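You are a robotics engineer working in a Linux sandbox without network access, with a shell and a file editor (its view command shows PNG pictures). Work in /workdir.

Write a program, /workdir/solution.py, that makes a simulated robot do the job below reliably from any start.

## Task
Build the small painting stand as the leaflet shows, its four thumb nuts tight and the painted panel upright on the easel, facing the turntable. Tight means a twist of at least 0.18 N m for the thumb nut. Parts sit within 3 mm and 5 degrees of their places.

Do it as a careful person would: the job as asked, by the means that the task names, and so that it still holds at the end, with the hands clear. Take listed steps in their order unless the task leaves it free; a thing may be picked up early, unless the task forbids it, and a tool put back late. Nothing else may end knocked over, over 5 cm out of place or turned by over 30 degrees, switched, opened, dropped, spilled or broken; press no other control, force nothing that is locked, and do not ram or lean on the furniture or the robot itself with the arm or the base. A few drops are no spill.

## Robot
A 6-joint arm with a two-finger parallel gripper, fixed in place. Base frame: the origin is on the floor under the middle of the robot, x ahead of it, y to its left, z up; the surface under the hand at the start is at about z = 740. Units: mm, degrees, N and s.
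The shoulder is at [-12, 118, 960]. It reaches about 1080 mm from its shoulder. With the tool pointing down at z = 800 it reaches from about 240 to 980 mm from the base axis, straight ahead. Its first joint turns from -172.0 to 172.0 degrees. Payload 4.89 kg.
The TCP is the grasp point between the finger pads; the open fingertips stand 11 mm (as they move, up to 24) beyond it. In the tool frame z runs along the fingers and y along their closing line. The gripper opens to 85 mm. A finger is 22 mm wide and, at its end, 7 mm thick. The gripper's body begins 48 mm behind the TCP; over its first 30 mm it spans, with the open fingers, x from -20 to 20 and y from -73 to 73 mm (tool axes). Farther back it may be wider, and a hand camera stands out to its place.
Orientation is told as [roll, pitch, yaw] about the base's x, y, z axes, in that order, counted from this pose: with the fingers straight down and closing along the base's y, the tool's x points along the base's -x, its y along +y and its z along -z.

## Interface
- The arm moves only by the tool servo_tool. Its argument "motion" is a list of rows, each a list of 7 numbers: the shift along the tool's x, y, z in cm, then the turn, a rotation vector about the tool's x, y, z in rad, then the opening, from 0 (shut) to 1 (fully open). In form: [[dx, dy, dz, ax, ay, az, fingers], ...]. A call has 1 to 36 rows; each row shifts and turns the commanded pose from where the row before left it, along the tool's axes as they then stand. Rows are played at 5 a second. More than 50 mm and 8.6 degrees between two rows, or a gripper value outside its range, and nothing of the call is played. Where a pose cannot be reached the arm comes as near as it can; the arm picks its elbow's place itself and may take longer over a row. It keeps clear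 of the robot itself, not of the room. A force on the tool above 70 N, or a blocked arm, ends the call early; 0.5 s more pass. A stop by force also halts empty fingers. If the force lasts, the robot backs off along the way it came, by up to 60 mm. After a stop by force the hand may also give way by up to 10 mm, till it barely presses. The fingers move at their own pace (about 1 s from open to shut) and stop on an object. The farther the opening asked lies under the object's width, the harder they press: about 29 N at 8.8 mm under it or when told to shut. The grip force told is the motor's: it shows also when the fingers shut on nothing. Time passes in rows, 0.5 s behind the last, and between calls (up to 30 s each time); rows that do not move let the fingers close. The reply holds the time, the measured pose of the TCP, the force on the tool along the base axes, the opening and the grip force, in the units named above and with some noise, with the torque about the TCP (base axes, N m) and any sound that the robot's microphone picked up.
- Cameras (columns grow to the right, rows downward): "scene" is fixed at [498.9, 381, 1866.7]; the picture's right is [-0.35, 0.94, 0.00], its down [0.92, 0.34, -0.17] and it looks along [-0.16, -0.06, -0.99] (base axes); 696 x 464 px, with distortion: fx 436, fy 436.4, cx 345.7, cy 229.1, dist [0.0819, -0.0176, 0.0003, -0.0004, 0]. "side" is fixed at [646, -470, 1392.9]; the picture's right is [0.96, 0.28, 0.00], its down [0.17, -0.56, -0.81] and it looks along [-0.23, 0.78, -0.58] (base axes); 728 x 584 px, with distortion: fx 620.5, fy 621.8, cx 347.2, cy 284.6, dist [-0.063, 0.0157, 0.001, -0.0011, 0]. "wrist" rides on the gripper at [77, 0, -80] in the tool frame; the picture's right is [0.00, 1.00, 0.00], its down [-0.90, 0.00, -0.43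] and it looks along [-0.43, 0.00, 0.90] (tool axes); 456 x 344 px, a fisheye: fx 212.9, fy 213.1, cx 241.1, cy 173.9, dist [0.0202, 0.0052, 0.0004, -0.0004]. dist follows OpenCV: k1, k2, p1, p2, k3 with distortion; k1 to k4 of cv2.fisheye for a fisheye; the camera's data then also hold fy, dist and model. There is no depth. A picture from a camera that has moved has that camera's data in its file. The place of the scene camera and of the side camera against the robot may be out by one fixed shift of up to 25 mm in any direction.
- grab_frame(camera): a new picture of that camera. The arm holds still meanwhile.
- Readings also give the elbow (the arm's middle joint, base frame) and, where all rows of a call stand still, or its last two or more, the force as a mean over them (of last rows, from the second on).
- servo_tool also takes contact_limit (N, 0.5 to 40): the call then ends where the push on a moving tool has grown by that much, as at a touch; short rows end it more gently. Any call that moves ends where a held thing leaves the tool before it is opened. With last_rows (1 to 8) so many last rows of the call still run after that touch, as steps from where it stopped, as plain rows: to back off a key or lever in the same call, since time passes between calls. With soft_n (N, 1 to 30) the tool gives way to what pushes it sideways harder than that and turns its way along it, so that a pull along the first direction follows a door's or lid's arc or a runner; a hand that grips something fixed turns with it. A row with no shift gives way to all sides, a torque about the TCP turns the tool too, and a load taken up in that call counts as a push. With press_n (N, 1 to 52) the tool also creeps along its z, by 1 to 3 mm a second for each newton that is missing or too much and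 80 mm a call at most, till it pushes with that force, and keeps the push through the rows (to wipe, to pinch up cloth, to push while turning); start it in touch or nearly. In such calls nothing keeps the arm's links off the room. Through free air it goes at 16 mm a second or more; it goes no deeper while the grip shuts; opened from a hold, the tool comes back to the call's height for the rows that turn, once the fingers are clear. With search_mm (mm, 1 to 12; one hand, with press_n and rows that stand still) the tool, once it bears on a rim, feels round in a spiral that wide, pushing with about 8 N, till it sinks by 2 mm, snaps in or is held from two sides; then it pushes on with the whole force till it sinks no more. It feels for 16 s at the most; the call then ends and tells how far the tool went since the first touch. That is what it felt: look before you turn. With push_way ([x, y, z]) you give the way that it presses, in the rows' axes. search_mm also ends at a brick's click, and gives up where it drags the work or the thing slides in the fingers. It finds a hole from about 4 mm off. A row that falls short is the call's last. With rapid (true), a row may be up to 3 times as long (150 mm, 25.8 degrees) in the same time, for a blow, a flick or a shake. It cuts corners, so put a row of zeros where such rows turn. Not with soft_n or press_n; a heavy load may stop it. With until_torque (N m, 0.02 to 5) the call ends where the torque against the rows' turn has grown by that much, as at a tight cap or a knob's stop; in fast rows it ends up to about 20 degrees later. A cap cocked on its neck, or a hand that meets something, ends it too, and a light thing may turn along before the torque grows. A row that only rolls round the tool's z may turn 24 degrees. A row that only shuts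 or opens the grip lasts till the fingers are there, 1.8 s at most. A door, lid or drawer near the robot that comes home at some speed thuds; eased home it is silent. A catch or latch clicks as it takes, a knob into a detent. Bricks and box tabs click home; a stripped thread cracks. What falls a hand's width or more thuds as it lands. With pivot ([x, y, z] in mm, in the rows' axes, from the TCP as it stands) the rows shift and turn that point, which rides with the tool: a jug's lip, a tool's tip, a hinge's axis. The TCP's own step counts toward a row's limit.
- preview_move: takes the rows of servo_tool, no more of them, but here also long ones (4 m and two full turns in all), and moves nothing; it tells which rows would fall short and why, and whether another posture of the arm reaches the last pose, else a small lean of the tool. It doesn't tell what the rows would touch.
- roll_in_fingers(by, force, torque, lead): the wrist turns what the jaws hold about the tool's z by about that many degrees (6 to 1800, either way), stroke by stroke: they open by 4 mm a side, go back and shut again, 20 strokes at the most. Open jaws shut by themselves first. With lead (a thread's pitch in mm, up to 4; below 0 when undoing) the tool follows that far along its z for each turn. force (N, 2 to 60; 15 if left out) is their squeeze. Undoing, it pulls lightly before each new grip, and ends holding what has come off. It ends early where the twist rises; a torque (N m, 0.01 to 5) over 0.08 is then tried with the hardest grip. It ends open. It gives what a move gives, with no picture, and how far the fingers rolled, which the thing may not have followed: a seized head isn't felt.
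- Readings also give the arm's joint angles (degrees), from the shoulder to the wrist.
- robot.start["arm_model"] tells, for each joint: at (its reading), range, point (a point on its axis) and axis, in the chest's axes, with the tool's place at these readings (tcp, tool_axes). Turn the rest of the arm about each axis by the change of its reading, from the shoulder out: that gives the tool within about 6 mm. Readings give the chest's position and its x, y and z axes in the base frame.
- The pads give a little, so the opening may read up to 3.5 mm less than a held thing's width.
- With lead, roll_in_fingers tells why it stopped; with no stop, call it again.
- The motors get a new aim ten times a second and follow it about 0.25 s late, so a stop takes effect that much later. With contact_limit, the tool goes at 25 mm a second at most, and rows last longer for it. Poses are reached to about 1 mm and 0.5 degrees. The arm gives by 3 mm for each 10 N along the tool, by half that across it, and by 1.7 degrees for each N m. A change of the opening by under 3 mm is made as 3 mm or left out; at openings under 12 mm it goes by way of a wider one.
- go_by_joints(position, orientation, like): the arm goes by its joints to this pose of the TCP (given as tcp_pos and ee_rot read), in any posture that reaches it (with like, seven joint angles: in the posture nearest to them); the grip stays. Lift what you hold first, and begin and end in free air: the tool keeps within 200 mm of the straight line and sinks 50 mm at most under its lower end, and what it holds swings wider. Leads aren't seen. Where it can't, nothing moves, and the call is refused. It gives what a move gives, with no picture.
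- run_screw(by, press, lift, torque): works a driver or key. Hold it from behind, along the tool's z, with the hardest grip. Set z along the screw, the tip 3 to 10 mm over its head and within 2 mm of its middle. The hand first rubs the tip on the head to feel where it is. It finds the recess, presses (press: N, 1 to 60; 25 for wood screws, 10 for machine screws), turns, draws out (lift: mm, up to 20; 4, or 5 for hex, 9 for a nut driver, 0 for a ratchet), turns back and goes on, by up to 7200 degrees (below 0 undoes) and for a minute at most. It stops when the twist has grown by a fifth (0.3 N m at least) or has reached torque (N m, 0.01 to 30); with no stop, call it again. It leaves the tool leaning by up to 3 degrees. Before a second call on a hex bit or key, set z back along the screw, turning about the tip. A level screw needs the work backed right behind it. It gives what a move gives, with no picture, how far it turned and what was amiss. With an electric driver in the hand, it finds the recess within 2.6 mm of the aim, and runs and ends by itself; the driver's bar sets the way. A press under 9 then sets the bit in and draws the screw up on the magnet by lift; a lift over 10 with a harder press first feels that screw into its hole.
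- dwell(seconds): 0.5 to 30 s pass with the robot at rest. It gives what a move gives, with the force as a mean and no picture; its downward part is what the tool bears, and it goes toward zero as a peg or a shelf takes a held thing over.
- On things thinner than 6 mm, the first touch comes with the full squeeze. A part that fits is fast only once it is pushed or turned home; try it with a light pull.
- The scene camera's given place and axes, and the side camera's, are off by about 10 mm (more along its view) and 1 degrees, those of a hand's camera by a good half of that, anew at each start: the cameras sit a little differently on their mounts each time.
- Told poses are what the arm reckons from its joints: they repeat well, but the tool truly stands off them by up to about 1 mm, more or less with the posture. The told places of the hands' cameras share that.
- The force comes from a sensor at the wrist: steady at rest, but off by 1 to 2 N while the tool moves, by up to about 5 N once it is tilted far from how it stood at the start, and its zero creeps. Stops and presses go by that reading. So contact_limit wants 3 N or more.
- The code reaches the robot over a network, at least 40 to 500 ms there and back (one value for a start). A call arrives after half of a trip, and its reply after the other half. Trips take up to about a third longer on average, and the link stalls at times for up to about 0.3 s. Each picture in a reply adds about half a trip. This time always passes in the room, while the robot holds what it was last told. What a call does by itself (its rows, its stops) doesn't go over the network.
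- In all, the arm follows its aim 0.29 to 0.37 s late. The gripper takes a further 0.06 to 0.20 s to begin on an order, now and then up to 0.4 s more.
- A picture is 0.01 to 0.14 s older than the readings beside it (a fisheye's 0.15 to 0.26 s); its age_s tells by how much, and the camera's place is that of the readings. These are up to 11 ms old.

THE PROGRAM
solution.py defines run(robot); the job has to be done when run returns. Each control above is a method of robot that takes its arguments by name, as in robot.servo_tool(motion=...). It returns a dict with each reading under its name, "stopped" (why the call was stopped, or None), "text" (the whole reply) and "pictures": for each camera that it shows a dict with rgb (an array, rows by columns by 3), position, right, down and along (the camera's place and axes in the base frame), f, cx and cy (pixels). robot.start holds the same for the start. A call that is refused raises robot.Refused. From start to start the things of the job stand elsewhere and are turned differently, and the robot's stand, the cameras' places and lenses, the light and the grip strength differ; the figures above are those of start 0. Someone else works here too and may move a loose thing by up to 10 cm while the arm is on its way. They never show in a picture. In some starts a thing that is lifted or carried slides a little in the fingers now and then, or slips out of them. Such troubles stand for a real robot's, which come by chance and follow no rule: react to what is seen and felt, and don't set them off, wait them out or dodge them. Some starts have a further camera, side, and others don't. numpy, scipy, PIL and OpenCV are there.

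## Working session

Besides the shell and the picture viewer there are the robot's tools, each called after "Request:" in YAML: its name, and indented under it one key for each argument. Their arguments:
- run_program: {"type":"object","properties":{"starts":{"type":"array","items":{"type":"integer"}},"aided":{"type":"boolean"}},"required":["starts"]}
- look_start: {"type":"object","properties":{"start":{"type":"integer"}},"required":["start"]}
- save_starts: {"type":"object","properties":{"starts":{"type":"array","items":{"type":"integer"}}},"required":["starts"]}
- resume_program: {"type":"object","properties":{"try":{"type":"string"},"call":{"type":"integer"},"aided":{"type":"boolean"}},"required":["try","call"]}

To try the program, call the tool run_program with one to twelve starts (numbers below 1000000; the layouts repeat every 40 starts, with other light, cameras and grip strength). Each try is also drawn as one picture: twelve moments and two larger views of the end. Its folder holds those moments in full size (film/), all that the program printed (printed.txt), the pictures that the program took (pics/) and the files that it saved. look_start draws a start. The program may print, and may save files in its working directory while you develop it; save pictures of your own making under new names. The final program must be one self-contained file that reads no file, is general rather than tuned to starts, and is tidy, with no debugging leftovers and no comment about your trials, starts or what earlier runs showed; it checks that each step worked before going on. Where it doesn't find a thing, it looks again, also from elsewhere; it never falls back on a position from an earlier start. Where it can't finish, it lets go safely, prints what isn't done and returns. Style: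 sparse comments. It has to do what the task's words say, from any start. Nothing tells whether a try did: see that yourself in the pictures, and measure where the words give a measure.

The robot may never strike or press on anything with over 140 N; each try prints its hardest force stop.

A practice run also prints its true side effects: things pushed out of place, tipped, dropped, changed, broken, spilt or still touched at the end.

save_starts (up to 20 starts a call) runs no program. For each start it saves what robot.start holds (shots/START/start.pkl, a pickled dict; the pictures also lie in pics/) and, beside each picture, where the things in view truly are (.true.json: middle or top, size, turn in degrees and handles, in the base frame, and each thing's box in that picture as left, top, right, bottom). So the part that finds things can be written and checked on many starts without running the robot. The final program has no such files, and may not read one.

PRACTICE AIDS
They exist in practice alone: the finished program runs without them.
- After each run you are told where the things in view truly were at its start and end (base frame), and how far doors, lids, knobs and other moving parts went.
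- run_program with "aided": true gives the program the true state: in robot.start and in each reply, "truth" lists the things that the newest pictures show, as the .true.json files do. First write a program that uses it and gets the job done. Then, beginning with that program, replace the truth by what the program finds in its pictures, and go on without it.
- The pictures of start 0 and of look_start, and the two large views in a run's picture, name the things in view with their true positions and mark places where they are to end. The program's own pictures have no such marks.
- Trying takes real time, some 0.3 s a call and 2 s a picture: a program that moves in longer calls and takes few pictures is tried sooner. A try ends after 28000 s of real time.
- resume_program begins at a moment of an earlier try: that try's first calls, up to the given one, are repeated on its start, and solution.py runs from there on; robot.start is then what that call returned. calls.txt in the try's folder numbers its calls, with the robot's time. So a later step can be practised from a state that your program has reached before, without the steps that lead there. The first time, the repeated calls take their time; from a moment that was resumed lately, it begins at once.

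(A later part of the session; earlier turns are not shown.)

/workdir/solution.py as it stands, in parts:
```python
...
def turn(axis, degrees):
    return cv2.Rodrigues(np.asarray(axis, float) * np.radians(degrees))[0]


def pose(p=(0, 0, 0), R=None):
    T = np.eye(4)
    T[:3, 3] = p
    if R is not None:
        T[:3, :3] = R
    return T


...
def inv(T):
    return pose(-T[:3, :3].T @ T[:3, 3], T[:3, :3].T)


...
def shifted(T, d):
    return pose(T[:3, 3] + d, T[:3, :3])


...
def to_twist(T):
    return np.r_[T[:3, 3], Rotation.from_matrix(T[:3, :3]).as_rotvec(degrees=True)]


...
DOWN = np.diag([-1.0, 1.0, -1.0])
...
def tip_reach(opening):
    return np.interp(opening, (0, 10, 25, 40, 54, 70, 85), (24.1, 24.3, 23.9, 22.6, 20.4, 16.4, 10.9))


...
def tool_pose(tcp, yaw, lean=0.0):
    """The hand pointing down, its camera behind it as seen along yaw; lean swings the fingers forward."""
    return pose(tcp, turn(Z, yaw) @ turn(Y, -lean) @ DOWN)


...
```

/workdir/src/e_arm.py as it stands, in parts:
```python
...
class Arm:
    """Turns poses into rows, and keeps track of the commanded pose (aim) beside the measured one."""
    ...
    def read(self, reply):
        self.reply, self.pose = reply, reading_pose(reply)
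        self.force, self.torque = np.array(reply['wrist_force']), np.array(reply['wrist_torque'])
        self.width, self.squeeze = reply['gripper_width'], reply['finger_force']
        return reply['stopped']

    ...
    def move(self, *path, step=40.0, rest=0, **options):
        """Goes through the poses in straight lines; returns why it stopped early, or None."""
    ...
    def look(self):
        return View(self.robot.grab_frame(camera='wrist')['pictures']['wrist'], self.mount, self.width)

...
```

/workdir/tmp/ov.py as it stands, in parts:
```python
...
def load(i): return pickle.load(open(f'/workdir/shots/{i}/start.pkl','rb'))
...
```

```bash
cd /workdir && cat src/a_geom.py src/b_parts.py src/c_hand.py
```

```text
"""Builds the small painting stand: finds each part with the hand camera, fits it and checks it."""
import itertools

import cv2
import numpy as np
from scipy.optimize import least_squares
from scipy.spatial.transform import Rotation

X, Y, Z = np.eye(3)


# ---------------------------------------------------------------- geometry

def unit(v):
    return v / (np.linalg.norm(v, axis=-1, keepdims=True) + 1e-12)


def turn(axis, degrees):
    return cv2.Rodrigues(np.asarray(axis, float) * np.radians(degrees))[0]


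def pose(p=(0, 0, 0), R=None):
    T = np.eye(4)
    T[:3, 3] = p
    if R is not None:
        T[:3, :3] = R
    return T


def level(x, y, z, yaw=0.0):
    return pose((x, y, z), turn(Z, yaw))


def inv(T):
    return pose(-T[:3, :3].T @ T[:3, 3], T[:3, :3].T)


def apply(T, P):
    return np.asarray(P, float) @ T[:3, :3].T + T[:3, 3]


def shifted(T, d):
    return pose(T[:3, 3] + d, T[:3, :3])


def from_twist(v):
    return pose(v[:3], turn(v[3:6], 1))


def to_twist(T):
    return np.r_[T[:3, 3], Rotation.from_matrix(T[:3, :3]).as_rotvec(degrees=True)]


def between(A, B, s):
    return A @ from_twist(to_twist(inv(A) @ B) * s)


def angle(a, b):
    return np.degrees(np.arccos(np.clip(unit(a) @ unit(b), -1, 1)))


def wrap(degrees):
    return (degrees + 180) % 360 - 180


def heading(v):
    return np.degrees(np.arctan2(v[1], v[0]))


def aligning(a, b):
    """The smallest rotation that takes direction a to direction b."""
    axis = np.cross(a, b)
    if np.linalg.norm(axis) < 1e-6:
        axis = np.cross(a, X if abs(a[0]) < 0.9 else Y)
    return turn(unit(axis), angle(a, b))


def levelled(T):
    return pose(T[:3, 3], aligning(T[:3, 2], Z) @ T[:3, :3])


def rectangle(x, y, hx, hy):
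    return [(x - hx, y - hy), (x + hx, y - hy), (x + hx, y + hy), (x - hx, y + hy)]


def arc(x, y, r, start=0, end=360):
    count = int(abs(end - start) / 360 * max(16, 2 * r)) + 1
    a = np.radians(np.linspace(start, end, count, endpoint=abs(end - start) < 360))
    return list(zip(x + r * np.cos(a), y + r * np.sin(a)))


def rounded(hx, hy, r):
    return (arc(hx - r, hy - r, r, 0, 90) + arc(r - hx, hy - r, r, 90, 180)
            + arc(r - hx, r - hy, r, 180, 270) + arc(hx - r, r - hy, r, 270, 360))


def ray_span(origins, rays, low, high):
    """Where rays enter and leave a box, as fractions of their length."""
    safe = np.where(np.abs(rays) < 1e-9, 1e-9, rays)
    a, b = (low - origins) / safe, (high - origins) / safe
    return np.maximum(np.minimum(a, b).max(-1), 0), np.minimum(np.maximum(a, b).min(-1), 1)


# ---------------------------------------------------------------- solids

class Section:
    """Signed distance to a flat outline with holes."""

    def __init__(self, loops):
        outline = np.array(loops[0], float)
        self.cell = max(0.25, np.ptp(outline, axis=0).max() / 600)
        self.low, self.high = outline.min(0) - 12, outline.max(0) + 12
        mask = np.zeros(((self.high - self.low) / self.cell).astype(int)[::-1] + 2, np.uint8)
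        cv2.fillPoly(mask, [np.round((np.array(l) - self.low) / self.cell).astype(np.int32) for l in loops], 1)
        self.grid = self.cell * (cv2.distanceTransform(1 - mask, cv2.DIST_L2, 5)
                                 - cv2.distanceTransform(mask, cv2.DIST_L2, 5) + mask)

    def distance(self, q):
        near = np.clip(q, self.low, self.high)
        i = np.round((near - self.low) / self.cell).astype(int)
        return self.grid[i[..., 1], i[..., 0]] + np.linalg.norm(q - near, axis=-1)


class Solid:
    """Edges carry a point, a tangent and the normals of the two faces that meet there."""
    round = False
    face_edges = False

    def finish(self, P, T, A, B):
        self.P, self.T, self.A, self.B = (np.vstack(v) for v in (P, T, A, B))
        self.low, self.high = self.P.min(0) - 0.2, self.P.max(0) + 0.2
        self.middle = (self.low + self.high) / 2
        self.radius = np.linalg.norm(self.P - self.middle, axis=1).max()

    def edges(self, eye, outline=False):
        """Edge points facing the eye, their tangents and the way out of the solid."""
        a, b = (((eye - self.P) * N).sum(1) > 0 for N in (self.A, self.B))
        keep = a & self.main if self.face_edges and not outline else a != b
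        return self.P[keep], self.T[keep], np.where(a[:, None], self.B, self.A)[keep]

    def hides(self, P, eye):
        rays = eye - P
        start, end = ray_span(P, rays, self.low, self.high)
        hit = end > start
        s = start[hit, None] + (end - start)[hit, None] * np.linspace(0.02, 0.98, 25)
        hit[hit] = (self.distance(P[hit, None] + s[..., None] * rays[hit, None]) < -0.4).any(1)
        return hit


class Plate(Solid):
    """An outline with holes, drawn out from w0 to w1; axes names where its u, v and w point."""

    def __init__(self, loops, w0, w1, axes=(X, Y, Z), face_edges=False, step=2.5):
        self.section, self.axes = Section(loops), np.array(axes)
        self.mid, self.half, self.face_edges = (w0 + w1) / 2, (w1 - w0) / 2, face_edges
        P, T, A, B, main = [], [], [], [], []

        def add(points, t, a, b, on_face):
            for store, v in zip((P, T, A, B), (points, t, a, b)):
                store.append(np.broadcast_to(v, points.shape) @ self.axes)
            main.extend([on_face] * len(points))

        for k, loop in enumerate(loops):
            loop = np.array(loop, float)
            if (cv2.contourArea(loop.astype(np.float32), True) > 0) != (k == 0):
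                loop = loop[::-1]
            loop = np.c_[loop, np.zeros(len(loop))]
            sides = np.roll(loop, -1, 0) - loop
            normals = np.cross(unit(sides), Z)
            for i, (p, side) in enumerate(zip(loop, sides)):
                count = max(1, round(np.linalg.norm(side) / step))
                line = p + side * (np.arange(count)[:, None] + 0.5) / count
                add(line + w1 * Z, unit(side), Z, normals[i], True)
                add(line + w0 * Z, unit(side), -Z, normals[i], True)
                if np.cross(normals[i - 1], normals[i])[2] > 0.5:
                    across = np.linspace(w0, w1, max(7, int((w1 - w0) / step)))[1:-1, None]
                    add(p + across * Z, Z, normals[i - 1], normals[i], False)
        self.main = np.array(main)
        self.finish(P, T, A, B)

    def distance(self, P):
        q = P @ self.axes.T
        a, b = self.section.distance(q[..., :2]), np.abs(q[..., 2] - self.mid) - self.half
        return np.minimum(np.maximum(a, b), 0) + np.hypot(np.maximum(a, 0), np.maximum(b, 0))


class Turned(Solid):
    """A profile of (radius, height) points, counter-clockwise, turned about z."""
    round = True

    def __init__(self, profile):
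        self.section = Section([[(r or -9, z) for r, z in profile]])
        self.profile = np.array(profile, float)
        sides = unit(np.roll(self.profile, -1, 0) - self.profile)
        self.normals = np.c_[sides[:, 1], -sides[:, 0]]
        P, T, A, B = [], [], [], []
        for (r, z), n, m in zip(self.profile, np.roll(self.normals, 1, 0), self.normals):
            if r > 0 and n[0] * m[1] - n[1] * m[0] > 0.1:
                out = np.array([(x, y, 0) for x, y in arc(0, 0, 3 * r)]) / (3 * r)
                out = out[::1 if r < 14 else 2]
                P.append(r * out + z * Z)
                T.append(np.cross(Z, out))
                A.append(n[0] * out + n[1] * Z)
                B.append(m[0] * out + m[1] * Z)
        self.finish(P, T, A, B)

    def edges(self, eye, outline=False):
        found = [super().edges(eye)]
        reach, way = np.hypot(*eye[:2]) + 1e-9, np.arctan2(eye[1], eye[0])
        for p, q, n in zip(self.profile, np.roll(self.profile, -1, 0), self.normals):
            cos = (p[0] * n[0] - (eye[2] - p[1]) * n[1]) / (reach * n[0]) if n[0] > 0.3 else 1
            if abs(cos) < 1:
                count = max(1, int(np.linalg.norm(q - p) / 2))
                line = p + (q - p) * (np.arange(count)[:, None] + 0.5) / count
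                for a in way + np.arccos(cos) * np.array([1, -1]):
                    frame = np.array([(np.cos(a), np.sin(a), 0), Z])
                    found.append([line @ frame] + [np.tile(v @ frame, (count, 1)) for v in (unit(q - p), n)])
        return [np.vstack(v) for v in zip(*found)]

    def distance(self, P):
        return self.section.distance(np.stack([np.hypot(P[..., 0], P[..., 1]), P[..., 2]], -1))


def block(hx, hy, z0, z1, x=0, y=0):
    return Plate([rectangle(x, y, hx, hy)], z0, z1, face_edges=True, step=5)


# ---------------------------------------------------------------- the kit
# The stand's frame lies on top of the base plate, with its front towards -y.

CORNERS = [(sx * 70, sy * 90) for sx in (1, -1) for sy in (1, -1)]
RIB_TOP, DECK_TOP, RING_TOP, STUD_TOP = 26, 34, 40, 53
CHEEK_Y = 61.0

RIB_WEB = ([[(c - 8, 5), (c + 8, 5), (c, 19)] for c in range(-55, 56, 22)]
           + [[(c - 8, 21), (c + 8, 21), (c, 7)] for c in range(-44, 45, 22)])
RIB_OUTLINE = [(-72, 0), (-60, 0), (-60, -5), (-30, -5), (-30, 0), (30, 0), (30, -5), (60, -5), (60, 0),
               (72, 0), (72, 26), (-72, 26)]
CHEEK_OUTLINE = [(-40, 0), (-16, 0), (-16, -12), (24, -12), (24, 0), (40, 0), (40, 48), (39, 50), (33.5, 50),
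                 (32.3, 48), (32.3, 39), (25.7, 39), (25.7, 48), (24.5, 50), (20, 50), (20, 120), (14.5, 120),
                 (13.3, 118), (13.3, 110), (6.7, 110), (6.7, 118), (5.5, 120), (0, 120), (-23, 10), (-30, 10),
                 (-30, 27), (-32, 30), (-38, 30), (-40, 27)]
BAR_OUTLINE = [(-62, 0), (-53.5, 0), (-51.3, 4), (-51.3, 10), (-44.7, 10), (-44.7, 4), (-42.5, 0), (42.5, 0),
               (44.7, 4), (44.7, 10), (51.3, 10), (51.3, 4), (53.5, 0), (62, 0), (62, 22), (-62, 22)]
RING_OUTLINE = ([(-16, -102), (15, -102), (15, -66), (18, -63), (22, -62)] + arc(46, -40, 32, -132, 132)
                + [(20, -18), (15, -14), (15, 13), (19, 16)] + arc(40, 40, 26, -128, 128)
                + [(19, 63), (15, 67), (15, 102), (-16, 102)])

SHAPES = {
    'base': Plate([rounded(85, 105, 6)] + [rectangle(x, y / 2, 3.3, 15.5) for x, y in CORNERS],
                  -8, 0, face_edges=True),
    'deck': Plate([rounded(85, 105, 6), arc(0, -58, 6.4)] + [arc(x, y, 4.6) for x, y in CORNERS]
                  + [rectangle(s * 26, 2, 14, 18) for s in (1, -1)]
                  + [rectangle(s * 48, 65, 3.3, 20.5) for s in (1, -1)], -8, 0, face_edges=True),
    'ring': Plate([RING_OUTLINE, arc(0, 90, 4.6), arc(0, -90, 4.6), arc(46, -40, 21.5), arc(40, 40, 15.4)],
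                  -6, 0, face_edges=True),
    'rib': Plate([RIB_OUTLINE], -3, 3, (Y, Z, X)),
    'cheek': Plate([CHEEK_OUTLINE], -3, 3, (Y, Z, X)),
    'bar': Plate([BAR_OUTLINE], -3, 3, (X, Z, -Y)),
    'panel': Plate([rectangle(0, 89, 63.5, 89)], -2, 2, (X, Z, -Y)),
    'nut': Turned([(4, 0), (12.8, 0), (12.8, 16), (4, 16)]),
    'cup': Turned([(0, 0), (19, 0), (21, 3), (21, 22), (25, 24), (25, 52), (23, 52), (23, 25), (19, 23), (19, 3),
                   (0, 3)]),
    'dish': Turned([(0, 0), (14, 0), (15, 2), (15, 7), (26, 7), (26, 19), (23, 19), (23, 10), (0, 10)]),
    'turntable': Turned([(0, 0), (6, 0), (6, 8), (27, 8), (27, 20), (0, 20)]),
    'stud': Turned([(0, 0), (4, 0), (4, STUD_TOP), (0, STUD_TOP)]),
    'rack': Plate([rectangle(0, 0, 78, 152)] + [rectangle(0, y, 62.5, 3.3) for y in (40, 80)], -18, 0,
                  face_edges=True, step=4),
}


# ---------------------------------------------------------------- the robot's own body

DOWN = np.diag([-1.0, 1.0, -1.0])
FULL_OPEN = 85.0


def tip_reach(opening):
    return np.interp(opening, (0, 10, 25, 40, 54, 70, 85), (24.1, 24.3, 23.9, 22.6, 20.4, 16.4, 10.9))


def finger_boxes(opening):
    """The fingers and the palm as (low, high) boxes in the tool frame."""
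    w, tip, spread = opening / 2, tip_reach(opening), opening / FULL_OPEN
    joint, knuckle = w + 23 + 8 * spread, 62 + 7 * spread
    side = [(11, w, w + 7.5, tip - 8, tip), (11, w, w + 13.5, tip - 40, tip - 8),
            (17, w, joint, tip - 54, tip - 38)]
    for s in (0.25, 0.5, 0.75, 1):
        outer, z = joint + s * (knuckle - joint), tip - 46 - s * (42 + 14 * spread)
        side.append((19, max(0, w * (1 - s) - 8), outer, z - 10, z + 9))
    boxes = [((-x, y0, z0), (x, y1, z1)) for x, y0, y1, z0, z1 in side]
    boxes += [((-x, -y1, z0), (x, -y0, z1)) for x, y0, y1, z0, z1 in side]
    return np.array(boxes + [((-20, -50, -95), (20, 50, -48))], float)


def box_skin(low, high, step=6):
    axes = [np.linspace(a, b, int((b - a) / step) + 2) for a, b in zip(low, high)]
    P = np.stack(np.meshgrid(*axes), -1).reshape(-1, 3)
    return P[(np.isclose(P, low) | np.isclose(P, high)).any(1)]


HAND_BODY = np.vstack([box_skin((66, -16, -118), (100, 16, -78)), box_skin((35, -7, -132), (75, 7, -108)),
                       box_skin((-57, -22, -132), (-33, 22, -82)),
                       [(x, y, z) for x, y in arc(0, 0, 39) for z in range(-85, -200, -10)]])
HAND_SKINS = {}


def hand_skin(opening):
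    key = round(opening)
    if key not in HAND_SKINS:
        HAND_SKINS[key] = np.vstack([box_skin(*box) for box in finger_boxes(key)] + [HAND_BODY])
    return HAND_SKINS[key]


def tool_pose(tcp, yaw, lean=0.0):
    """The hand pointing down, its camera behind it as seen along yaw; lean swings the fingers forward."""
    return pose(tcp, turn(Z, yaw) @ turn(Y, -lean) @ DOWN)


class Linkage:
    """Joint angles and wrist places for a tool pose, in the posture that the arm starts in."""

    def __init__(self, start):
        model = start['arm_model']
        p = np.array(model['point'], float)
        side = np.array(model['axis'][1], float)
        self.foot = p[0] + start['chest position']
        self.upper, self.fore = (np.linalg.norm(d - (d @ side) * side) for d in (p[3] - p[1], p[4] - p[3]))
        self.offset, self.wrist_offset = (p[5] - p[0]) @ side, (p[5] - p[4]) @ side
        self.wrist = abs((p[6] - p[5]) @ model['axis'][5])
        self.hand = (np.array(model['tcp']) - p[5]) @ model['axis'][6]
        self.limits = np.array(model['range'], float)[[0, 1, 3, 4, 5, 6]]

    def solve(self, T):
        """Returns (joint angles, points along the wrist and forearm), or None where out of reach."""
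        along = T[:3, 2]
        w3 = T[:3, 3] - self.hand * along - self.foot
        radius = np.hypot(*w3[:2])
        if radius < self.offset + 60:
            return None
        q1 = heading(w3) - np.degrees(np.arcsin(self.offset / radius))
        out, side = turn(Z, q1).T[:2]
        q5 = angle(side, along)
        axis = unit(np.cross(along, side))
        w2 = w3 - self.wrist * axis
        r, h = w2 @ out, w2[2]
        cos = (r * r + h * h - self.upper ** 2 - self.fore ** 2) / (2 * self.upper * self.fore)
        if not -1 < cos < np.cos(np.radians(14)) or not 22 < q5 < 158:
            return None
        q3 = np.arccos(cos)
        q2 = np.arctan2(r, h) - np.arctan2(self.fore * np.sin(q3), self.upper + self.fore * np.cos(q3))
        q4 = q2 + q3 + np.arctan2(axis[2], axis @ out)
        q6 = np.arctan2(np.cross(axis, -T[:3, 0]) @ along, axis @ -T[:3, 0])
        q = np.r_[q1, np.degrees([q2, q3, q4]), q5, np.degrees(q6)]
        if (q < self.limits[:, 0] + 4).any() or (q > self.limits[:, 1] - 4).any():
            return None
        w1 = w2 - self.wrist_offset * side
        elbow = self.upper * (np.sin(q2) * out + np.cos(q2) * Z)
        links = [w3, w3 - 30 * along, w2, w2 - 30 * axis, (w1 + w2) / 2, w1, w1 - 30 * side]
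        return q, self.foot + np.array(links + [w1 + (elbow - w1) * s for s in (0.2, 0.4, 0.6)])
```

```bash
cd /workdir && cat src/d_vision.py src/e_arm.py tmp/dev.py tmp/exp1.py
```

```text
# ---------------------------------------------------------------- pictures

WOOD = np.array([215.0, 195.0, 155.0])
COLOURS = {'base': 'steel', 'deck': 'pale', 'ring': 'pale', 'rib': 'metal', 'cheek': 'metal', 'bar': 'blue',
           'panel': 'paint', 'nut': 'dark', 'turntable': 'dark', 'cup': 'red', 'dish': 'yellow', 'rack': 'brown',
           'board': 'brown', 'leaflet': 'pale'}


def ramp(value, low, high):
    return np.clip((value - low) / (high - low), 0, 1)


def wood_gain(rgb):
    """Per-channel gain that brings the table top to its usual colour, or None if little of it shows."""
    r, g, b = rgb[::2, ::2].reshape(-1, 3).T.astype(float) + 1
    wood = (g / r > 0.84) & (g / r < 1.01) & (b / g > 0.6) & (b / g < 0.93) & (g > 90) & (r < 254)
    return WOOD / np.median(np.c_[r, g, b][wood], axis=0) if wood.sum() > 600 else None


def colour_maps(rgb, gain):
    """How well each pixel fits each of the kit's colours, from 0 to 1."""
    r, g, b = np.moveaxis(cv2.GaussianBlur(rgb.astype(np.float32), (0, 0), 0.6) * gain + 4, -1, 0)
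    burnt = ramp(rgb.min(-1).astype(np.float32), 235, 250)
    top, cool = np.maximum(np.maximum(r, g), b), b / r
    grey = ramp(cool, 0.82, 0.96) * ramp(cool, 1.75, 1.5)
    maps = {'blue': ramp(b / np.maximum(r, g), 1.35, 1.8) * ramp(b, 45, 70),
            'red': ramp(r / g, 1.45, 1.9) * ramp(b / g, 0.6, 0.8),
            'yellow': ramp(g / b, 1.45, 1.9) * ramp(g / r, 0.7, 0.8) * ramp(g, 90, 130),
            'dark': ramp(top, 135, 95) * ramp(cool, 0.7, 0.88) * ramp(cool, 1.75, 1.5),
            'steel': ramp(cool, 0.95, 1.1) * ramp(cool, 1.8, 1.55) * ramp(g, 205, 170) * ramp(g, 45, 65),
            'pale': np.maximum(grey * ramp(g, 145, 180), burnt),
            'metal': np.maximum(grey * ramp(g, 70, 100), burnt),
            'brown': ramp(g / r, 0.87, 0.82) * ramp(g / r, 0.55, 0.62) * ramp(b / g, 0.95, 0.88)}
    maps['paint'] = np.maximum.reduce([maps['blue'], maps['yellow'], maps['pale']])
    maps['wood'] = ramp(cool, 0.92, 0.84) * ramp(g / r, 0.83, 0.87) * ramp(g / b, 1.6, 1.45) * ramp(g, 80, 110)
    return {name: m.astype(np.float32) for name, m in maps.items()}


def sample(image, uv):
    uv = uv.astype(np.float32)
    return cv2.remap(image, uv[..., 0], uv[..., 1], cv2.INTER_LINEAR, borderMode=cv2.BORDER_REPLICATE)


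class Mount:
    """What is known of the hand camera: its told place on the tool, the fix to that, the colour gain."""

    def __init__(self, told):
        self.told, self.fix, self.doubt, self.gain = told, np.eye(4), 9.0, np.ones(3)


def camera_pose(picture):
    u, _, v = np.linalg.svd(np.array([picture[k] for k in ('right', 'down', 'along')], float).T)
    return pose(picture['position'], u @ v)


class View:
    """One picture of the hand's fisheye camera."""

    def __init__(self, picture, mount, opening):
        self.mount, self.opening, self.rgb = mount, opening, picture['rgb']
        self.told = camera_pose(picture)
        self.tool = self.told @ inv(mount.told)
        self.focal, self.centre = np.array([picture['f'], picture['fy']]), np.array([picture['cx'], picture['cy']])
        self.bend = np.r_[np.array(picture['dist'], float)[::-1], 1]
        gain = wood_gain(self.rgb)
        if gain is not None:
            mount.gain = gain
        self.maps = colour_maps(self.rgb, mount.gain)
        self.light = cv2.GaussianBlur((self.rgb.astype(np.float32) / 255) ** 2.2, (0, 0), 0.5)

    @property
    def camera(self):
        return self.told @ self.mount.fix

    def project(self, P, camera=None):
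        q = apply(inv(self.camera if camera is None else camera), P)
        r = np.hypot(q[..., 0], q[..., 1]) + 1e-9
        t = np.arctan2(r, q[..., 2])
        return q[..., :2] * (t * np.polyval(self.bend, t * t) / r)[..., None] * self.focal + self.centre

    def ray(self, uv):
        m = (uv - self.centre) / self.focal
        r = t = np.linalg.norm(m, axis=-1, keepdims=True) + 1e-9
        for _ in range(6):
            t = r / np.polyval(self.bend, t * t)
        return np.concatenate([m / r * np.sin(t), np.cos(t)], -1) @ self.camera[:3, :3].T

    def shows(self, P, others=()):
        """Which points lie in the picture and aren't behind the fingers or the other (shape, pose) things."""
        uv, eye = self.project(P), self.camera[:3, 3]
        height, width = self.rgb.shape[:2]
        seen = ((uv > 3).all(1) & (uv[:, 0] < width - 4) & (uv[:, 1] < height - 4)
                & (np.linalg.norm(uv - self.centre, axis=1) < 1.08 * self.focal[0]))
        to_tool = inv(self.tool)
        local = apply(to_tool, P)
        boxes = finger_boxes(self.opening) + np.array([-1, 1])[:, None] * self.mount.doubt
        start, end = ray_span(local[:, None], (apply(to_tool, eye) - local)[:, None], boxes[:, 0], boxes[:, 1])
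        seen &= ~(end > start).any(1)
        for shape, T in others:
            seen[seen] = ~shape.hides(apply(inv(T), P[seen]), apply(inv(T), eye))
        return seen

    def match(self, kind, T, reach, others=()):
        """Looks across each visible edge of the model for the edge in the picture, up to reach pixels away."""
        shape, rough = SHAPES[kind], reach > 3
        P, along, out = shape.edges(apply(inv(T), self.camera[:3, 3]))
        seen = self.shows(apply(T, P), [(shape, T), *others])
        P, along, out = P[seen], along[seen], out[seen]
        if not len(P):
            return Matches(self, P, *np.zeros((2, 0, 2)), *np.zeros((3, 0)))
        uv = self.project(apply(T, P))
        t = unit(self.project(apply(T, P + 0.1 * along)) - uv)
        n = np.c_[-t[:, 1], t[:, 0]]
        n *= np.where(((self.project(apply(T, P + 0.1 * out)) - uv) * n).sum(1) < 0, -1, 1)[:, None]
        s = np.arange(-reach - 3, reach + 3.1, 0.5)
        line = uv[:, None] + s[:, None] * n[:, None]
        own = sample(self.maps[COLOURS[kind]], line)
        s = s[5:-5]
        step = (own[:, :-10] + own[:, 2:-8] + own[:, 3:-7] - own[:, 7:-3] - own[:, 8:-2] - own[:, 10:]) / 3
        if rough:
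            strength = contrast = np.maximum(step, 0)
            rank = strength
        else:
            light = sum(sample(self.light, line + k * t[:, None]) for k in (-0.8, 0, 0.8))
            strength = np.linalg.norm(light[:, 6:-4] - light[:, 4:-6], axis=2)
            contrast = 2.5 * strength / (np.linalg.norm(light[:, 5:-5], axis=2) + 0.15)
            rank = np.sqrt(contrast) * (0.4 + np.clip(step, -0.3, 1))
        peak = np.zeros_like(rank, bool)
        peak[:, 1:-1] = (strength[:, 1:-1] >= strength[:, 2:]) & (strength[:, 1:-1] > strength[:, :-2])
        k = np.argmax(peak * rank * np.exp(-0.5 * (s / (1.2 * reach)) ** 2), axis=1).clip(1, len(s) - 2)
        i = np.arange(len(k))
        a, b, c = strength[i, k - 1], strength[i, k], strength[i, k + 1]
        off = s[k] + 0.5 * np.clip(0.5 * (a - c) / np.minimum(a - 2 * b + c, -1e-6), -1, 1)
        weight = peak[i, k] * ramp(contrast[i, k], 0.12, 0.5)
        return Matches(self, P, uv + off[:, None] * n, n, weight, off, step[:, len(s) // 2])


class Matches:
    def __init__(self, view, P, uv, normal, weight, off, step):
        self.view, self.P, self.uv, self.normal = view, P, uv, normal
        self.weight, self.off, self.step = weight, off, step

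    def errors(self, T, camera=None):
        return ((self.view.project(apply(T, self.P), camera) - self.uv) * self.normal).sum(1)


def descend(errors, weight, x, sigma, scale, rounds=3):
    """Robust Gauss-Newton steps on x, which is held towards zero with the spread sigma."""
    hold = 1 / np.maximum(np.asarray(sigma, float), 1e-3) ** 2
    for _ in range(rounds):
        r = errors(x)
        J = np.stack([(errors(x + 1e-3 * e) - r) / 1e-3 for e in np.eye(len(x))], 1)
        w = weight / (1 + (r / scale) ** 2) / max(0.6, 1.5 * scale) ** 2
        x = x - np.linalg.solve(J.T @ (J * w[:, None]) + np.diag(hold), J.T @ (w * r) + hold * x)
    return x


def agreement(matches):
    """The share of the model's edges that the pictures bear out, by sharp edges and by colour."""
    count = sum(len(m.P) for m in matches)
    if count < 8:
        return 0.0, 0.0
    return (sum((np.sqrt(m.weight) * ramp(np.abs(m.off), 1.3, 0.6)).sum() for m in matches) / count,
            sum(m.step.sum() for m in matches) / count)


class Fit:
    """Moves a model until its edges lie on those in the views; sigma is its freedom in the frame about."""

    def __init__(self, kind, T, views, sigma, reaches=(3, 2, 1.5), others=(), about=None):
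        about = pose(apply(T, SHAPES[kind].middle)) if about is None else about
        rest, x = inv(about) @ T, np.zeros(6)

        def placed(v):
            return about @ from_twist(v) @ rest

        for reach in reaches:
            matches = [view.match(kind, placed(x), reach, others) for view in views]
            weight = np.concatenate([m.weight for m in matches])
            x = descend(lambda v: np.concatenate([m.errors(placed(v)) for m in matches]), weight, x, sigma,
                        reach / 4)
        self.kind, self.pose, self.change = kind, placed(x), x
        self.matches = [view.match(kind, self.pose, 1.5, others) for view in views]
        self.count = sum(len(m.P) for m in self.matches)
        self.edge, self.colour = agreement(self.matches)
        self.score = (self.edge + self.colour) / 2


def calibrate(mount, bodies, views):
    """Finds the camera's true place on the hand from level (kind, pose, views) bodies; returns their poses."""
    free = np.array([30, 30, 30, 0, 0, 10.0])

    def unpack(v):
        return from_twist(v[:6]), [T @ from_twist(v[6 * k + 6:6 * k + 12]) for k, (_, T, _) in enumerate(bodies)]

    def errors(v):
        fix, poses = unpack(v)
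        return np.concatenate([m.errors(poses[k], m.view.told @ fix) for k, m in matches])

    x, sigma = np.zeros(6 + 6 * len(bodies)), np.r_[[8] * 3, [0.8] * 3, np.tile(free, len(bodies))]
    matches = []
    for k, (kind, T, its_views) in enumerate(bodies):
        for view in its_views:
            fit = Fit(kind, T, [view], (15, 15, 15, 1.5, 1.5, 5), (16, 12, 8, 5, 3, 2))
            if fit.edge > 0.5:
                matches.append((k, fit.matches[0]))
    for scale, reach in ((5, 0), (2, 0), (0.7, 0), (0.5, 2.5), (0.4, 1.5)):
        if reach:
            mount.fix, poses = unpack(x)
            mount.doubt = 2.0
            matches = [(k, view.match(kind, poses[k], reach)) for k, (kind, _, its) in enumerate(bodies)
                       for view in its]
        x = descend(errors, np.concatenate([m.weight for _, m in matches]), x, sigma, scale, 4)
    mount.fix, poses = unpack(x)
    return poses, agreement([m for _, m in matches])[0]


# ---------------------------------------------------------------- moving

class Trouble(Exception):
    """A step didn't go as planned."""


def reading_pose(reply):
    return pose(reply['tcp_pos'], Rotation.from_euler('xyz', reply['ee_rot'], degrees=True).as_matrix() @ DOWN)


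class Arm:
    """Turns poses into rows, and keeps track of the commanded pose (aim) beside the measured one."""

    def __init__(self, robot):
        self.robot, self.linkage = robot, Linkage(robot.start)
        self.read(robot.start)
        self.aim, self.opening = self.pose, self.width
        self.mount = Mount(inv(self.pose) @ camera_pose(robot.start['pictures']['wrist']))

    def read(self, reply):
        self.reply, self.pose = reply, reading_pose(reply)
        self.force, self.torque = np.array(reply['wrist_force']), np.array(reply['wrist_torque'])
        self.width, self.squeeze = reply['gripper_width'], reply['finger_force']
        return reply['stopped']

    def row(self, step=np.zeros(6)):
        return [float(v) for v in (*step[:3] / 10, *np.radians(step[3:]), min(1.0, self.opening / FULL_OPEN))]

    def play(self, rows, **options):
        return self.read(self.robot.servo_tool(motion=rows, **options))

    def move(self, *path, step=40.0, rest=0, **options):
        """Goes through the poses in straight lines; returns why it stopped early, or None."""
        stops, last = [self.aim], self.aim
        for T in path:
            d = to_twist(inv(last) @ T)
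            count = int(max(np.linalg.norm(d[:3]) / step, np.linalg.norm(d[3:]) / 8.2)) + 1
            stops += [last @ from_twist(d * (k + 1) / count) for k in range(count)]
            last = T
        stops += [last] * rest
        for first in range(0, len(stops) - 1, 36):
            part = stops[first:first + 37]
            stopped = self.play([self.row(to_twist(inv(a) @ b)) for a, b in zip(part, part[1:])], **options)
            self.aim = part[-1]
            if stopped:
                self.aim = self.pose
                return stopped
        return None

    def set_fingers(self, opening):
        self.opening = float(np.clip(opening, 0, FULL_OPEN))
        self.play([self.row()])

    def feel(self):
        self.read(self.robot.dwell(seconds=0.5))
        return self.force

    def look(self):
        return View(self.robot.grab_frame(camera='wrist')['pictures']['wrist'], self.mount, self.width)

    def viewpoint(self, target, yaw, slant, distance):
        """The tool pose whose camera sees target along yaw, slant degrees off straight down."""
        camera = self.mount.told
        T = tool_pose((0, 0, 0), yaw, slant - angle(camera[:3, 2], Z))
        return shifted(T, target - apply(T @ camera, (0, 0, distance)))
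import pickle,glob,sys,os,json
src=''.join(open(f).read() for f in sorted(glob.glob('/workdir/src/[a-y]_*.py')))
exec(compile(src,'lib','exec'),globals())
np.set_printoptions(suppress=True,precision=2,linewidth=170)
def mount0():
    s=pickle.load(open('/workdir/shots/0/start.pkl','rb'))
    T=pose(s['tcp_pos'],Rotation.from_euler('xyz',s['ee_rot'],degrees=True).as_matrix()@DOWN)
    return Mount(inv(T)@camera_pose(s['pictures']['wrist']))
def P6(T):
    e=Rotation.from_matrix(T[:3,:3]).as_euler('xyz',degrees=True); return np.r_[T[:3,3],e].round(2)
def draw(view,items,k=3,crop=None,raw=False):
    im=cv2.resize(view.rgb[:,:,::-1],None,fx=k,fy=k,interpolation=cv2.INTER_CUBIC)
    pts=[]
    for kind,T in items:
        m=view.match(kind,T,1.5,[(SHAPES[a],b) for a,b in items if b is not T])
        if not len(m.P): continue
        uv=view.project(apply(T,m.P)); pts.append(uv)
        for u,w,o in zip(uv,m.weight,m.off):
            if not raw: cv2.circle(im,tuple(np.round(((u+.5)*k-.5)*16).astype(int).tolist()),14,(0,200,0) if w>0.2 and abs(o)<.8 else (0,0,255),-1,cv2.LINE_AA,4)
    if crop and pts:
        c=(np.vstack(pts).min(0)+np.vstack(pts).max(0))/2*k
        im=cv2.getRectSubPix(im,crop,(float(c[0]),float(c[1])))
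    return im
def sheet(ims,cols,name='/workdir/tmp/a.png'):
    ims=list(ims)
    while len(ims)%cols: ims.append(ims[0]*0)
    cv2.imwrite(name,np.vstack([np.hstack(ims[i:i+cols]) for i in range(0,len(ims),cols)]))
import pickle
np.set_printoptions(suppress=True,precision=2,linewidth=170)
def run(robot):
    a=Arm(robot)
    def go(*p,**k):
        s=a.move(*p,**k); print('  err',to_twist(inv(levelled0(a.aim))@levelled0(a.aim)@np.eye(4))[:0],a.pose[:3,3]-p[-1][:3,3],to_twist(inv(p[-1])@a.pose)[3:],a.force,s and s[:40]); return s
    def levelled0(T): return T
    def over(T,z=1000,**k):
        return go(shifted(a.aim,Z*max(0,z-a.aim[2,3])),shifted(T,Z*max(0,z-T[2,3])),T,**k)
    def side(name):
        P=robot.grab_frame(camera='side')['pictures']['side']; pickle.dump({'pic':P,'T':a.pose},open(name+'.pkl','wb'))
    def wrist(name):
        P=robot.grab_frame(camera='wrist')['pictures']['wrist']; pickle.dump({'pic':P,'T':a.pose,'w':a.width},open(name+'.pkl','wb'))
    show=np.array([600,-300,1275.])
    def demo(name,xy,tipz,yaw,w,gap,spin,low):
        a.opening=w+gap
        T=tool_pose((*xy,tipz+tip_reach(w)),yaw)
        over(shifted(T,Z*35),rest=2); f0=a.feel().copy()
        go(T,step=5,contact_limit=6)
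        a.set_fingers(0); print(name,'grip',a.width,a.squeeze,a.force)
        go(shifted(T,Z*35),step=10,rest=2); print(name,'weight',a.feel()-f0,a.torque); wrist('h_'+name)
        S=pose(show+Z*low,turn(Z,16)@turn(X,-35)@turn(Z,spin)@DOWN)
        go(shifted(T,Z*(1100-T[2,3])),tool_pose((560,-150,1200),16+spin),S,rest=2); side('s_'+name)
        go(tool_pose((560,-150,1200),16+spin),shifted(T,Z*(1100-T[2,3])),shifted(T,Z*20))
        go(shifted(T,-Z*2),step=3,contact_limit=4); print(name,'back',a.pose[2,3]-T[2,3])
        a.set_fingers(w+gap); go(shifted(a.aim,Z*60))
    demo('rib',(498.9,173.1),768,54,6,16,0,-15)
    demo('cheek',(567.2+5,130.7+7),853,54,6,16,0,30)
    demo('nut',(432.3,520.5),746,45,26,20,0,-20)
    demo('turntable',(112.5,464.4),752,45,54,16,0,-20)
    demo('dish',(254.6,810.6),749,45,52,16,0,-20)
    demo('cup',(162.8,612.4),784,45,50,16,0,0)
    print('steps')
    T=tool_pose((480,440,830),45); over(T,rest=2)
    for d in (0,.4,.8,.4,0,-.4,0):
        U=shifted(T,np.array([d,-d,0])); go(shifted(U,Z*4),U,step=2,rest=1)
    for d in (.4,.8,.4,0,-.4,0):
        U=shifted(T,np.array([d,-d,0])); go(shifted(U,Z*4+X*3+Y*-3),U,step=3,rest=1)
    for i in range(4): go(shifted(a.aim,-Z*3),step=1.5)
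```

```bash
cd /workdir && cat runs/007_start0/calls.txt | sed -n 40,52p | cut -c1-400; cat runs/007_start0/printed.txt | head -70 | cut -c1-200; ls pics | head; ls shots/0; cat tmp/tr.py; cat shots/0/pics/*wrist*.true.json 2>/dev/null | head -c 1500
```

```text
40 101.8 s servo_tool
41 103.2 s dwell
42 105.7 s servo_tool
43 108.2 s servo_tool
44 110.4 s servo_tool
45 111.7 s dwell
46 112.1 s grab_frame
47 115.6 s servo_tool
48 115.9 s grab_frame
49 121.3 s servo_tool
50 123.9 s servo_tool
51 125.5 s servo_tool
52 126.8 s servo_tool
  err [] [ 0.2  -0.6  -0.12] [-0.1  0.1  0. ] [0.2 0.4 1. ] None
  err [] [ 0.3  -0.4  -0.32] [-0.1  0.1  0. ] [-0.1  0.3  1. ] None
rib grip 6.1 27.8 [ 0.1 -0.2  1. ]
  err [] [-0.3  -0.3  -0.02] [-0.1  0.1  0. ] [-0.1  0.7  0.1] None
rib weight [-0.6  0.7 -1. ] [-0.1  -0.03 -0.01]
  err [] [0.4 0.  0.5] [0.1  0.2  0.11] [0.8 0.2 0. ] None
  err [] [-0.3   0.3  -0.02] [ 0.1  0.2 -0.2] [ 0.  -0.4  0.9] None
  err [] [0.5  0.2  1.68] [ 0.1  0.2 -0.2] [-0.5  0.   1.7] stopped in row 8: the force on the tool 
rib back -0.32000000000005
  err [] [-1.  -0.2  0. ] [0. 0. 0.] [-0.3 -0.6  0.5] None
  err [] [-0.4  -0.6  -0.22] [-0.2 -0.   0.3] [-0.6 -0.8  1.3] None
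  err [] [-0.2  -0.4  -0.22] [-0.2 -0.   0.3] [ 0.4 -0.2  1.5] None
cheek grip 6.1 27.6 [0.3 0.  1.5]
  err [] [-0.6  -0.6   0.08] [-0.2 -0.   0.3] [-0.3 -0.3  0.5] None
cheek weight [ 0.4  1.  -1.4] [-0.03  0.    0.  ]
  err [] [-2.3 -2.5 -1.1] [-0.2   0.01  0.36] [ 1.1  0.3 -0.7] None
  err [] [-0.5  -0.6   0.58] [-0.1 -0.5  0.1] [0.1 0.1 0. ] None
  err [] [-0.7  -0.9   1.58] [-0.1 -0.3  0.1] [ 0.2 -0.4  1.4] stopped in row 8: the force on the tool 
cheek back -0.42000000000007276
  err [] [-0.2  0.1  0.5] [-0.  -0.1 -0. ] [0.5 0.1 0.6] None
  err [] [-0.1  -0.2  -0.31] [-0.1  0.2  0.1] [-0.1 -0.1  1.1] None
  err [] [ 0.   -0.2  -0.31] [-0.1  0.2  0.1] [ 0.7 -0.1  1.3] None
nut grip 25.6 28.5 [ 0.  -0.3  1.4]
  err [] [ 0.3   0.2  -0.71] [-0.1  0.2  0.1] [0.3 0.  0.3] None
nut weight [ 0.2  0.3 -0.5] [-0.01  0.02  0.  ]
  err [] [-0.1  1.7  2.1] [-0.    0.2   0.11] [1.  0.1 0.4] None
  err [] [0.6  0.9  0.09] [-0.1  0.2  0.3] [ 0.2 -0.3  1.2] None
  err [] [0.6  0.5  1.39] [-0.1  0.3  0.3] [0.  0.7 1.7] stopped in row 8: the force on the tool 
nut back -0.6133333333332303
  err [] [-0.2 -0.1  0.3] [ 0.  -0.1 -0. ] [ 0.1  0.1 -0.4] None
  err [] [-0.5 -1.8 -0.7] [-0.  -0.2 -0.1] [0.1 0.  0.9] None
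  err [] [-0.5 -1.2 -0.6] [ 0.1 -0.2 -0.1] [-0.1 -0.1  0.4] None
turntable grip 53.1 29.1 [-0.4  0.1  0.6]
  err [] [-0.9 -1.4 -0.3] [-0.  -0.2 -0.1] [0.2 0.2 0. ] None
turntable weight [ 0.1  0.3 -1.2] [-0.07  0.   -0.02]
  err [] [-429.8  682.7 -142.2] [-34.4   -7.66 -24.63] [-0.4  0.1  0.6] None
  err [] [-467.9  249.5  585.7] [-34.33  -7.43 -15.74] [-0.9  0.3  1.6] None
  err [] [-476.4  258.9  589.5] [-34.22  -7.34 -15.7 ] [-1.4  1.   1.1] None
turntable back 587.5000000000001
  err [] [-461.1  240.6  560.8] [-34.64  -7.61 -15.72] [-1.4  1.   1.3] None
  err [] [-593.9  -116.8   603.59] [-35.12  -7.48 -15.64] [-1.2  0.7  1. ] None
  err [] [-606.8  -100.8   609.89] [-35.13  -7.58 -15.67] [-1.6  0.7  1.2] None
dish grip 0.0 20.5 [-1.7  0.6  0.9]
  err [] [-593.7  -117.2   603.39] [-35.13  -7.58 -15.67] [-0.5  1.4  1.2] None
dish weight [1.2 1.2 0.1] [-0.22 -0.07  0.02]
  err [] [-856.3  947.5  115.3] [-50.2  -19.43 -39.94] [-0.9  0.6  1.1] None
  err [] [-660.6   -78.5   631.69] [-49.71  -5.78 -16.63] [-1.6  1.1  1.2] None
  err [] [-672.5   -68.6   637.59] [-49.81  -5.9  -16.58] [-1.6  1.1  1.8] None
dish back 635.5857142857143
  err [] [-639.6   -97.6   616.49] [-49.71  -5.78 -16.63] [-1.5  0.5  1.3] None
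  err [] [-505.9  -158.9   628.67] [-49.81  -5.9  -16.58] [-2.   1.3  1.4] None
  err [] [-525.8  -140.3   640.47] [-49.71  -5.78 -16.63] [-1.7  1.1  1.7] None
cup grip 0.0 20.3 [-2.   0.9  1.8]
  err [] [-506.3  -158.5   627.97] [-49.71  -5.78 -16.63] [-1.7  1.6  1.2] None
cup weight [0.1 0.6 0.2] [-0.31 -0.27 -0.03]
  err [] [-941.9  752.2  195.1] [-83.8   -6.88 -46.6 ] [-1.6  1.3  1.6] None
  err [] [-645.9  -160.9   899.37] [-84.61  -4.17 -22.06] [-2.5  2.   1.8] None
  err [] [-648.9  -157.9   919.27] [-84.71  -4.15 -22.07] [-2.7  1.5  1.4] None
cup back 917.2714285714285
  err [] [-599.7  -191.6   865.27] [-84.81  -3.96 -21.93] [-2.5  2.8  1.2] None
steps
  err [] [-796.8  -88.2  896.2] [-84.9   -3.95 -21.94] [-2.4  1.3  1.8] None
  err [] [-799.3  -86.   894.9] [-84.81  -3.96 -21.93] [-1.9  1.9  1.6] None
  err [] [-800.3  -84.8  895.1] [-84.81  -3.96 -21.93] [-1.9  1.5  1.4] None
  err [] [-801.2  -83.9  894.6] [-84.81  -3.96 -21.93] [-2.5  1.9  1.5] None
  err [] [-801.3  -84.5  895. ] [-84.81  -3.96 -21.93] [-1.9  2.6  1.1] None
  err [] [-801.   -85.1  895.5] [-84.81  -3.96 -21.93] [-2.2  2.1  1.7] None
  err [] [-800.7  -85.3  896. ] [-84.81  -3.96 -21.93] [-2.6  1.9  1.3] None
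  err [] [-800.9  -84.7  895.7] [-84.81  -3.96 -21.93] [-2.4  1.4  1.5] None
  err [] [-803.7  -83.5  897.1] [-84.71  -3.98 -21.92] [-2.   2.   1.1] None
pics
start.pkl
import json,glob
def truth(i):
    T={}
    for f in sorted(glob.glob(f'/workdir/shots/{i}/pics/*.true.json')):
        for t in json.load(open(f))['things']:
            T[(t['name'],tuple(t['centre']))]=t
    return list(T.values())
if __name__=='__main__':
  for i in range(40):
    T=truth(i)
    o=[]
    for n in ['steel base plate','deck plate','ring arm','truss rib','easel cheek','cross bar','painted panel']:
        for t in T:
            if t['name']==n: o.append(f"{n.split()[-1][:4]}{tuple(int(x) for x in t['centre'])}{int(t['yaw'])}"+(f"t{t['tilt']}" if t['tilt'] else ''))
    print(i,len(T),' '.join(o).replace(', ',','))
  print(set((t['name'],tuple(t['size'])) for i in range(40) for t in truth(i)))
{"time_s": 0.0, "things": [{"name": "steel base plate", "centre": [374.0, 311.0, 772.0], "size": [170.0, 210.0, 64.0], "yaw": 123.0, "tilt": 0, "foot_top_z": [740.0, 804.0], "box": [144, 47, 284, 189]}, {"name": "truss rib", "centre": [499.0, 173.0, 768.0], "size": [6.0, 144.0, 31.0], "yaw": -36.0, "tilt": 0, "foot_top_z": [753.0, 784.0], "box": [120, 162, 183, 207]}, {"name": "truss rib", "centre": [532.0, 150.0, 768.0], "size": [6.0, 144.0, 31.0], "yaw": -36.0, "tilt": 0, "foot_top_z": [753.0, 784.0], "box": [115, 176, 176, 219]}, {"name": "deck plate", "centre": [272.0, 532.0, 758.0], "size": [170.0, 210.0, 8.0], "yaw": -46.0, "tilt": 0, "foot_top_z": [754.0, 762.0], "box": [263, -11, 402, 144]}, {"name": "ring arm", "centre": [750.0, 117.0, 757.0], "size": [94.0, 204.0, 6.0], "yaw": -45.0, "tilt": 0, "foot_top_z": [754.0, 760.0], "box": [155, 250, 194, 277]}, {"name": "easel cheek", "centre": [568.0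, 131.0, 812.0], "size": [6.0, 80.0, 132.0], "yaw": -36.0, "tilt": 0, "foot_top_z": [746.0, 878.0], "box": [118, 198, 153, 249]}, {"name": "easel cheek", "centre": [600.0, 108.0, 812.0], "size": [6.0, 80.0, 132.0], "yaw": -36.0, "tilt": 0, "foot_top_z": [746.0, 878.0], "box": [114, 208, 140, 253]}, {"name": "cross bar", "centre": [579.0, 497.0, 751.0], "size": [124.0, 6.0, 22.0], "yaw": -28.0, "tilt": 0, "foot_top_z": [740.0, 762.0], "box": [285, 188, 321, 234]}, {"name": "cross bar", "centre": [639.0, 264.0, 762.0], "size": [124.0, 6.0, 22.0], "yaw": -36.0, "tilt": 0, "foot_to
```

View /workdir/start0/pics/000_scene.png

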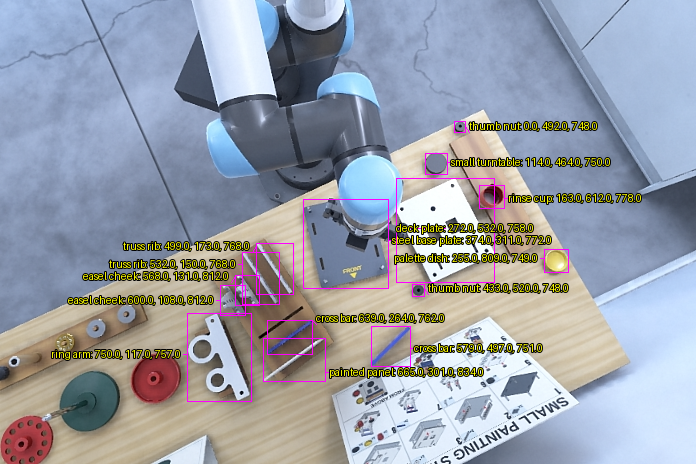

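```bash
cd /workdir && cat > build.sh <<'EOF'
#!/bin/sh
# ./build.sh [extra file]  -> solution.py
cd /workdir
cat src/[a-y]_*.py $1 > solution.py
python3 -m py_compile solution.py
EOF
chmod +x build.sh
python3 - <<'EOF'
import re
p='/workdir/src/e_arm.py'
s=open(p).read()
s=s.replace("""            self.aim = part[-1]
            if stopped:
                self.aim = self.pose
                return stopped
""","""            self.aim = part[-1]
            lag = to_twist(inv(self.aim) @ self.pose)
            if not stopped and (np.linalg.norm(lag[:3]) > 12 or np.linalg.norm(lag[3:]) > 6):
                stopped = 'fell short'
            if stopped:
                self.aim = self.pose
                return stopped
""")
open(p,'w').write(s)
EOF
cat > tmp/exp2.py <<'EOF'
import pickle
np.set_printoptions(suppress=True,precision=2,linewidth=170)
def run(robot):
    st=dict(robot.start)
    print(st.keys())
    s0=pickle.load(open('/workdir/shots/0/start.pkl','rb'))
    keep=robot.start
    class R:
        start=s0
        def __getattr__(s,n): return getattr(robot,n)
    a=Arm(R()); a.read(keep); a.aim=a.pose; a.opening=0
    T=tool_pose((112.5,464.4,752+tip_reach(54)),45); spin=0
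    show=np.array([600,-300,1275.])
    S=pose(show+Z*-20,turn(Z,16)@turn(X,-35)@turn(Z,spin)@DOWN)
    a.look()
    s=a.move(shifted(T,Z*(1100-T[2,3])),tool_pose((560,-150,1200),16+spin),S,rest=2)
    print(s); print(a.reply['text'])
    P=robot.grab_frame(camera='side')['pictures']['side']; pickle.dump({'pic':P,'T':a.pose},open('s_turntable.pkl','wb'))
    print(a.width,a.squeeze)
EOF
./build.sh tmp/exp2.py
```

```text
(no output)
```

Request:
resume_program:
  try: "007_start0"
  call: 45

```text
start 0: the program ran to its end; ended at 116 s after 3 calls; force stops 0; side effects: stand table is still touched; picture: runs/008_start0/film.png
truly, at the start (base frame, mm): steel base plate middle [374.0, 311.0, 772.0], turned 123.0 degrees; truss rib middle [499.0, 173.0, 768.0], turned -36.0 degrees; truss rib middle [532.0, 150.0, 768.0], turned -36.0 degrees; deck plate middle [272.0, 532.0, 758.0], turned -46.0 degrees; ring arm middle [750.0, 117.0, 757.0], turned -45.0 degrees; easel cheek middle [568.0, 131.0, 812.0], turned -36.0 degrees; easel cheek middle [600.0, 108.0, 812.0], turned -36.0 degrees; cross bar middle [579.0, 497.0, 751.0], turned -28.0 degrees; cross bar middle [639.0, 264.0, 762.0], turned -36.0 degrees; small turntable middle [114.0, 464.0, 750.0], turned 26.0 degrees; rinse cup middle [163.0, 612.0, 778.0], turned 38.0 degrees; palette dish middle [255.0, 809.0, 749.0], turned 57.0 degrees; painted panel middle [665.0, 301.0, 834.0], turned -36.0 degrees; thumb nut middle [0.0, 492.0, 748.0], turned 96.0 degrees; thumb nut middle [148.0, 341.0, 748.0], turned -49.0 degrees; thumb nut middle [433.0, 520.0, 748.0], turned -143.0 degrees
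truly, at the end (base frame, mm): steel base plate middle [374.0, 311.0, 772.0], turned 123.0 degrees; truss rib middle [500.0, 174.0, 768.0], turned -36.0 degrees; truss rib middle [532.0, 150.0, 768.0], turned -36.0 degrees; deck plate middle [271.0, 532.0, 758.0], turned -46.0 degrees; ring arm middle [750.0, 117.0, 757.0], turned -45.0 degrees; easel cheek middle [568.0, 132.0, 812.0], turned -36.0 degrees; easel cheek middle [600.0, 108.0, 812.0], turned -36.0 degrees; cross bar middle [579.0, 497.0, 751.0], turned -28.0 degrees; cross bar middle [639.0, 264.0, 762.0], turned -36.0 degrees; small turntable middle [177.0, 382.0, 1091.0], turned 22.0 degrees; rinse cup middle [163.0, 612.0, 778.0], turned 38.0 degrees; palette dish middle [255.0, 809.0, 749.0], turned 57.0 degrees; painted panel middle [665.0, 301.0, 834.0], turned -36.0 degrees; thumb nut middle [0.0, 492.0, 748.0], turned 96.0 degrees; thumb nut middle [148.0, 341.0, 748.0], turned -49.0 degrees; thumb nut middle [433.0, 521.0, 748.0], turned -144.0 degrees
dict_keys(['stopped', 'text', 'time', 'tcp_pos', 'ee_rot', 'wrist_force', 'mean force', 'wrist_torque', 'gripper_width', 'finger_force', 'joint angles', 'elbow', 'chest position', 'chest axes', 'pictures', 'arm_model'])
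fell short
time: 115.6
tcp_pos: [175.2, 380.5, 1113.7]
ee_rot: [-0.2, 0.0, 41.2]
wrist_force: [-0.6, 0.0, 0.7]
wrist_torque: [-0.03, -0.07, 0.01]
gripper_width: 53.1
finger_force: 28.9
joint angles: [53.6, -16.0, 0.0, 107.8, 91.8, 90.2, 12.4]
elbow: [-15.0, -90.0, 1369.3]
out of reach, approached as far as the arm can: row 11 (row 11: the arm would meet the robot's body; short by 8.0 mm and 0.0 degrees)
joints allow a turn about the tool's z of: [160.0, -180.0]
chest position: [0.0, 0.0, 960.1]
chest axes: [[1.0, 0.0, 0.0], [0.0, 1.0, 0.0], [0.0, 0.0, 1.0]]
53.1 28.9
```

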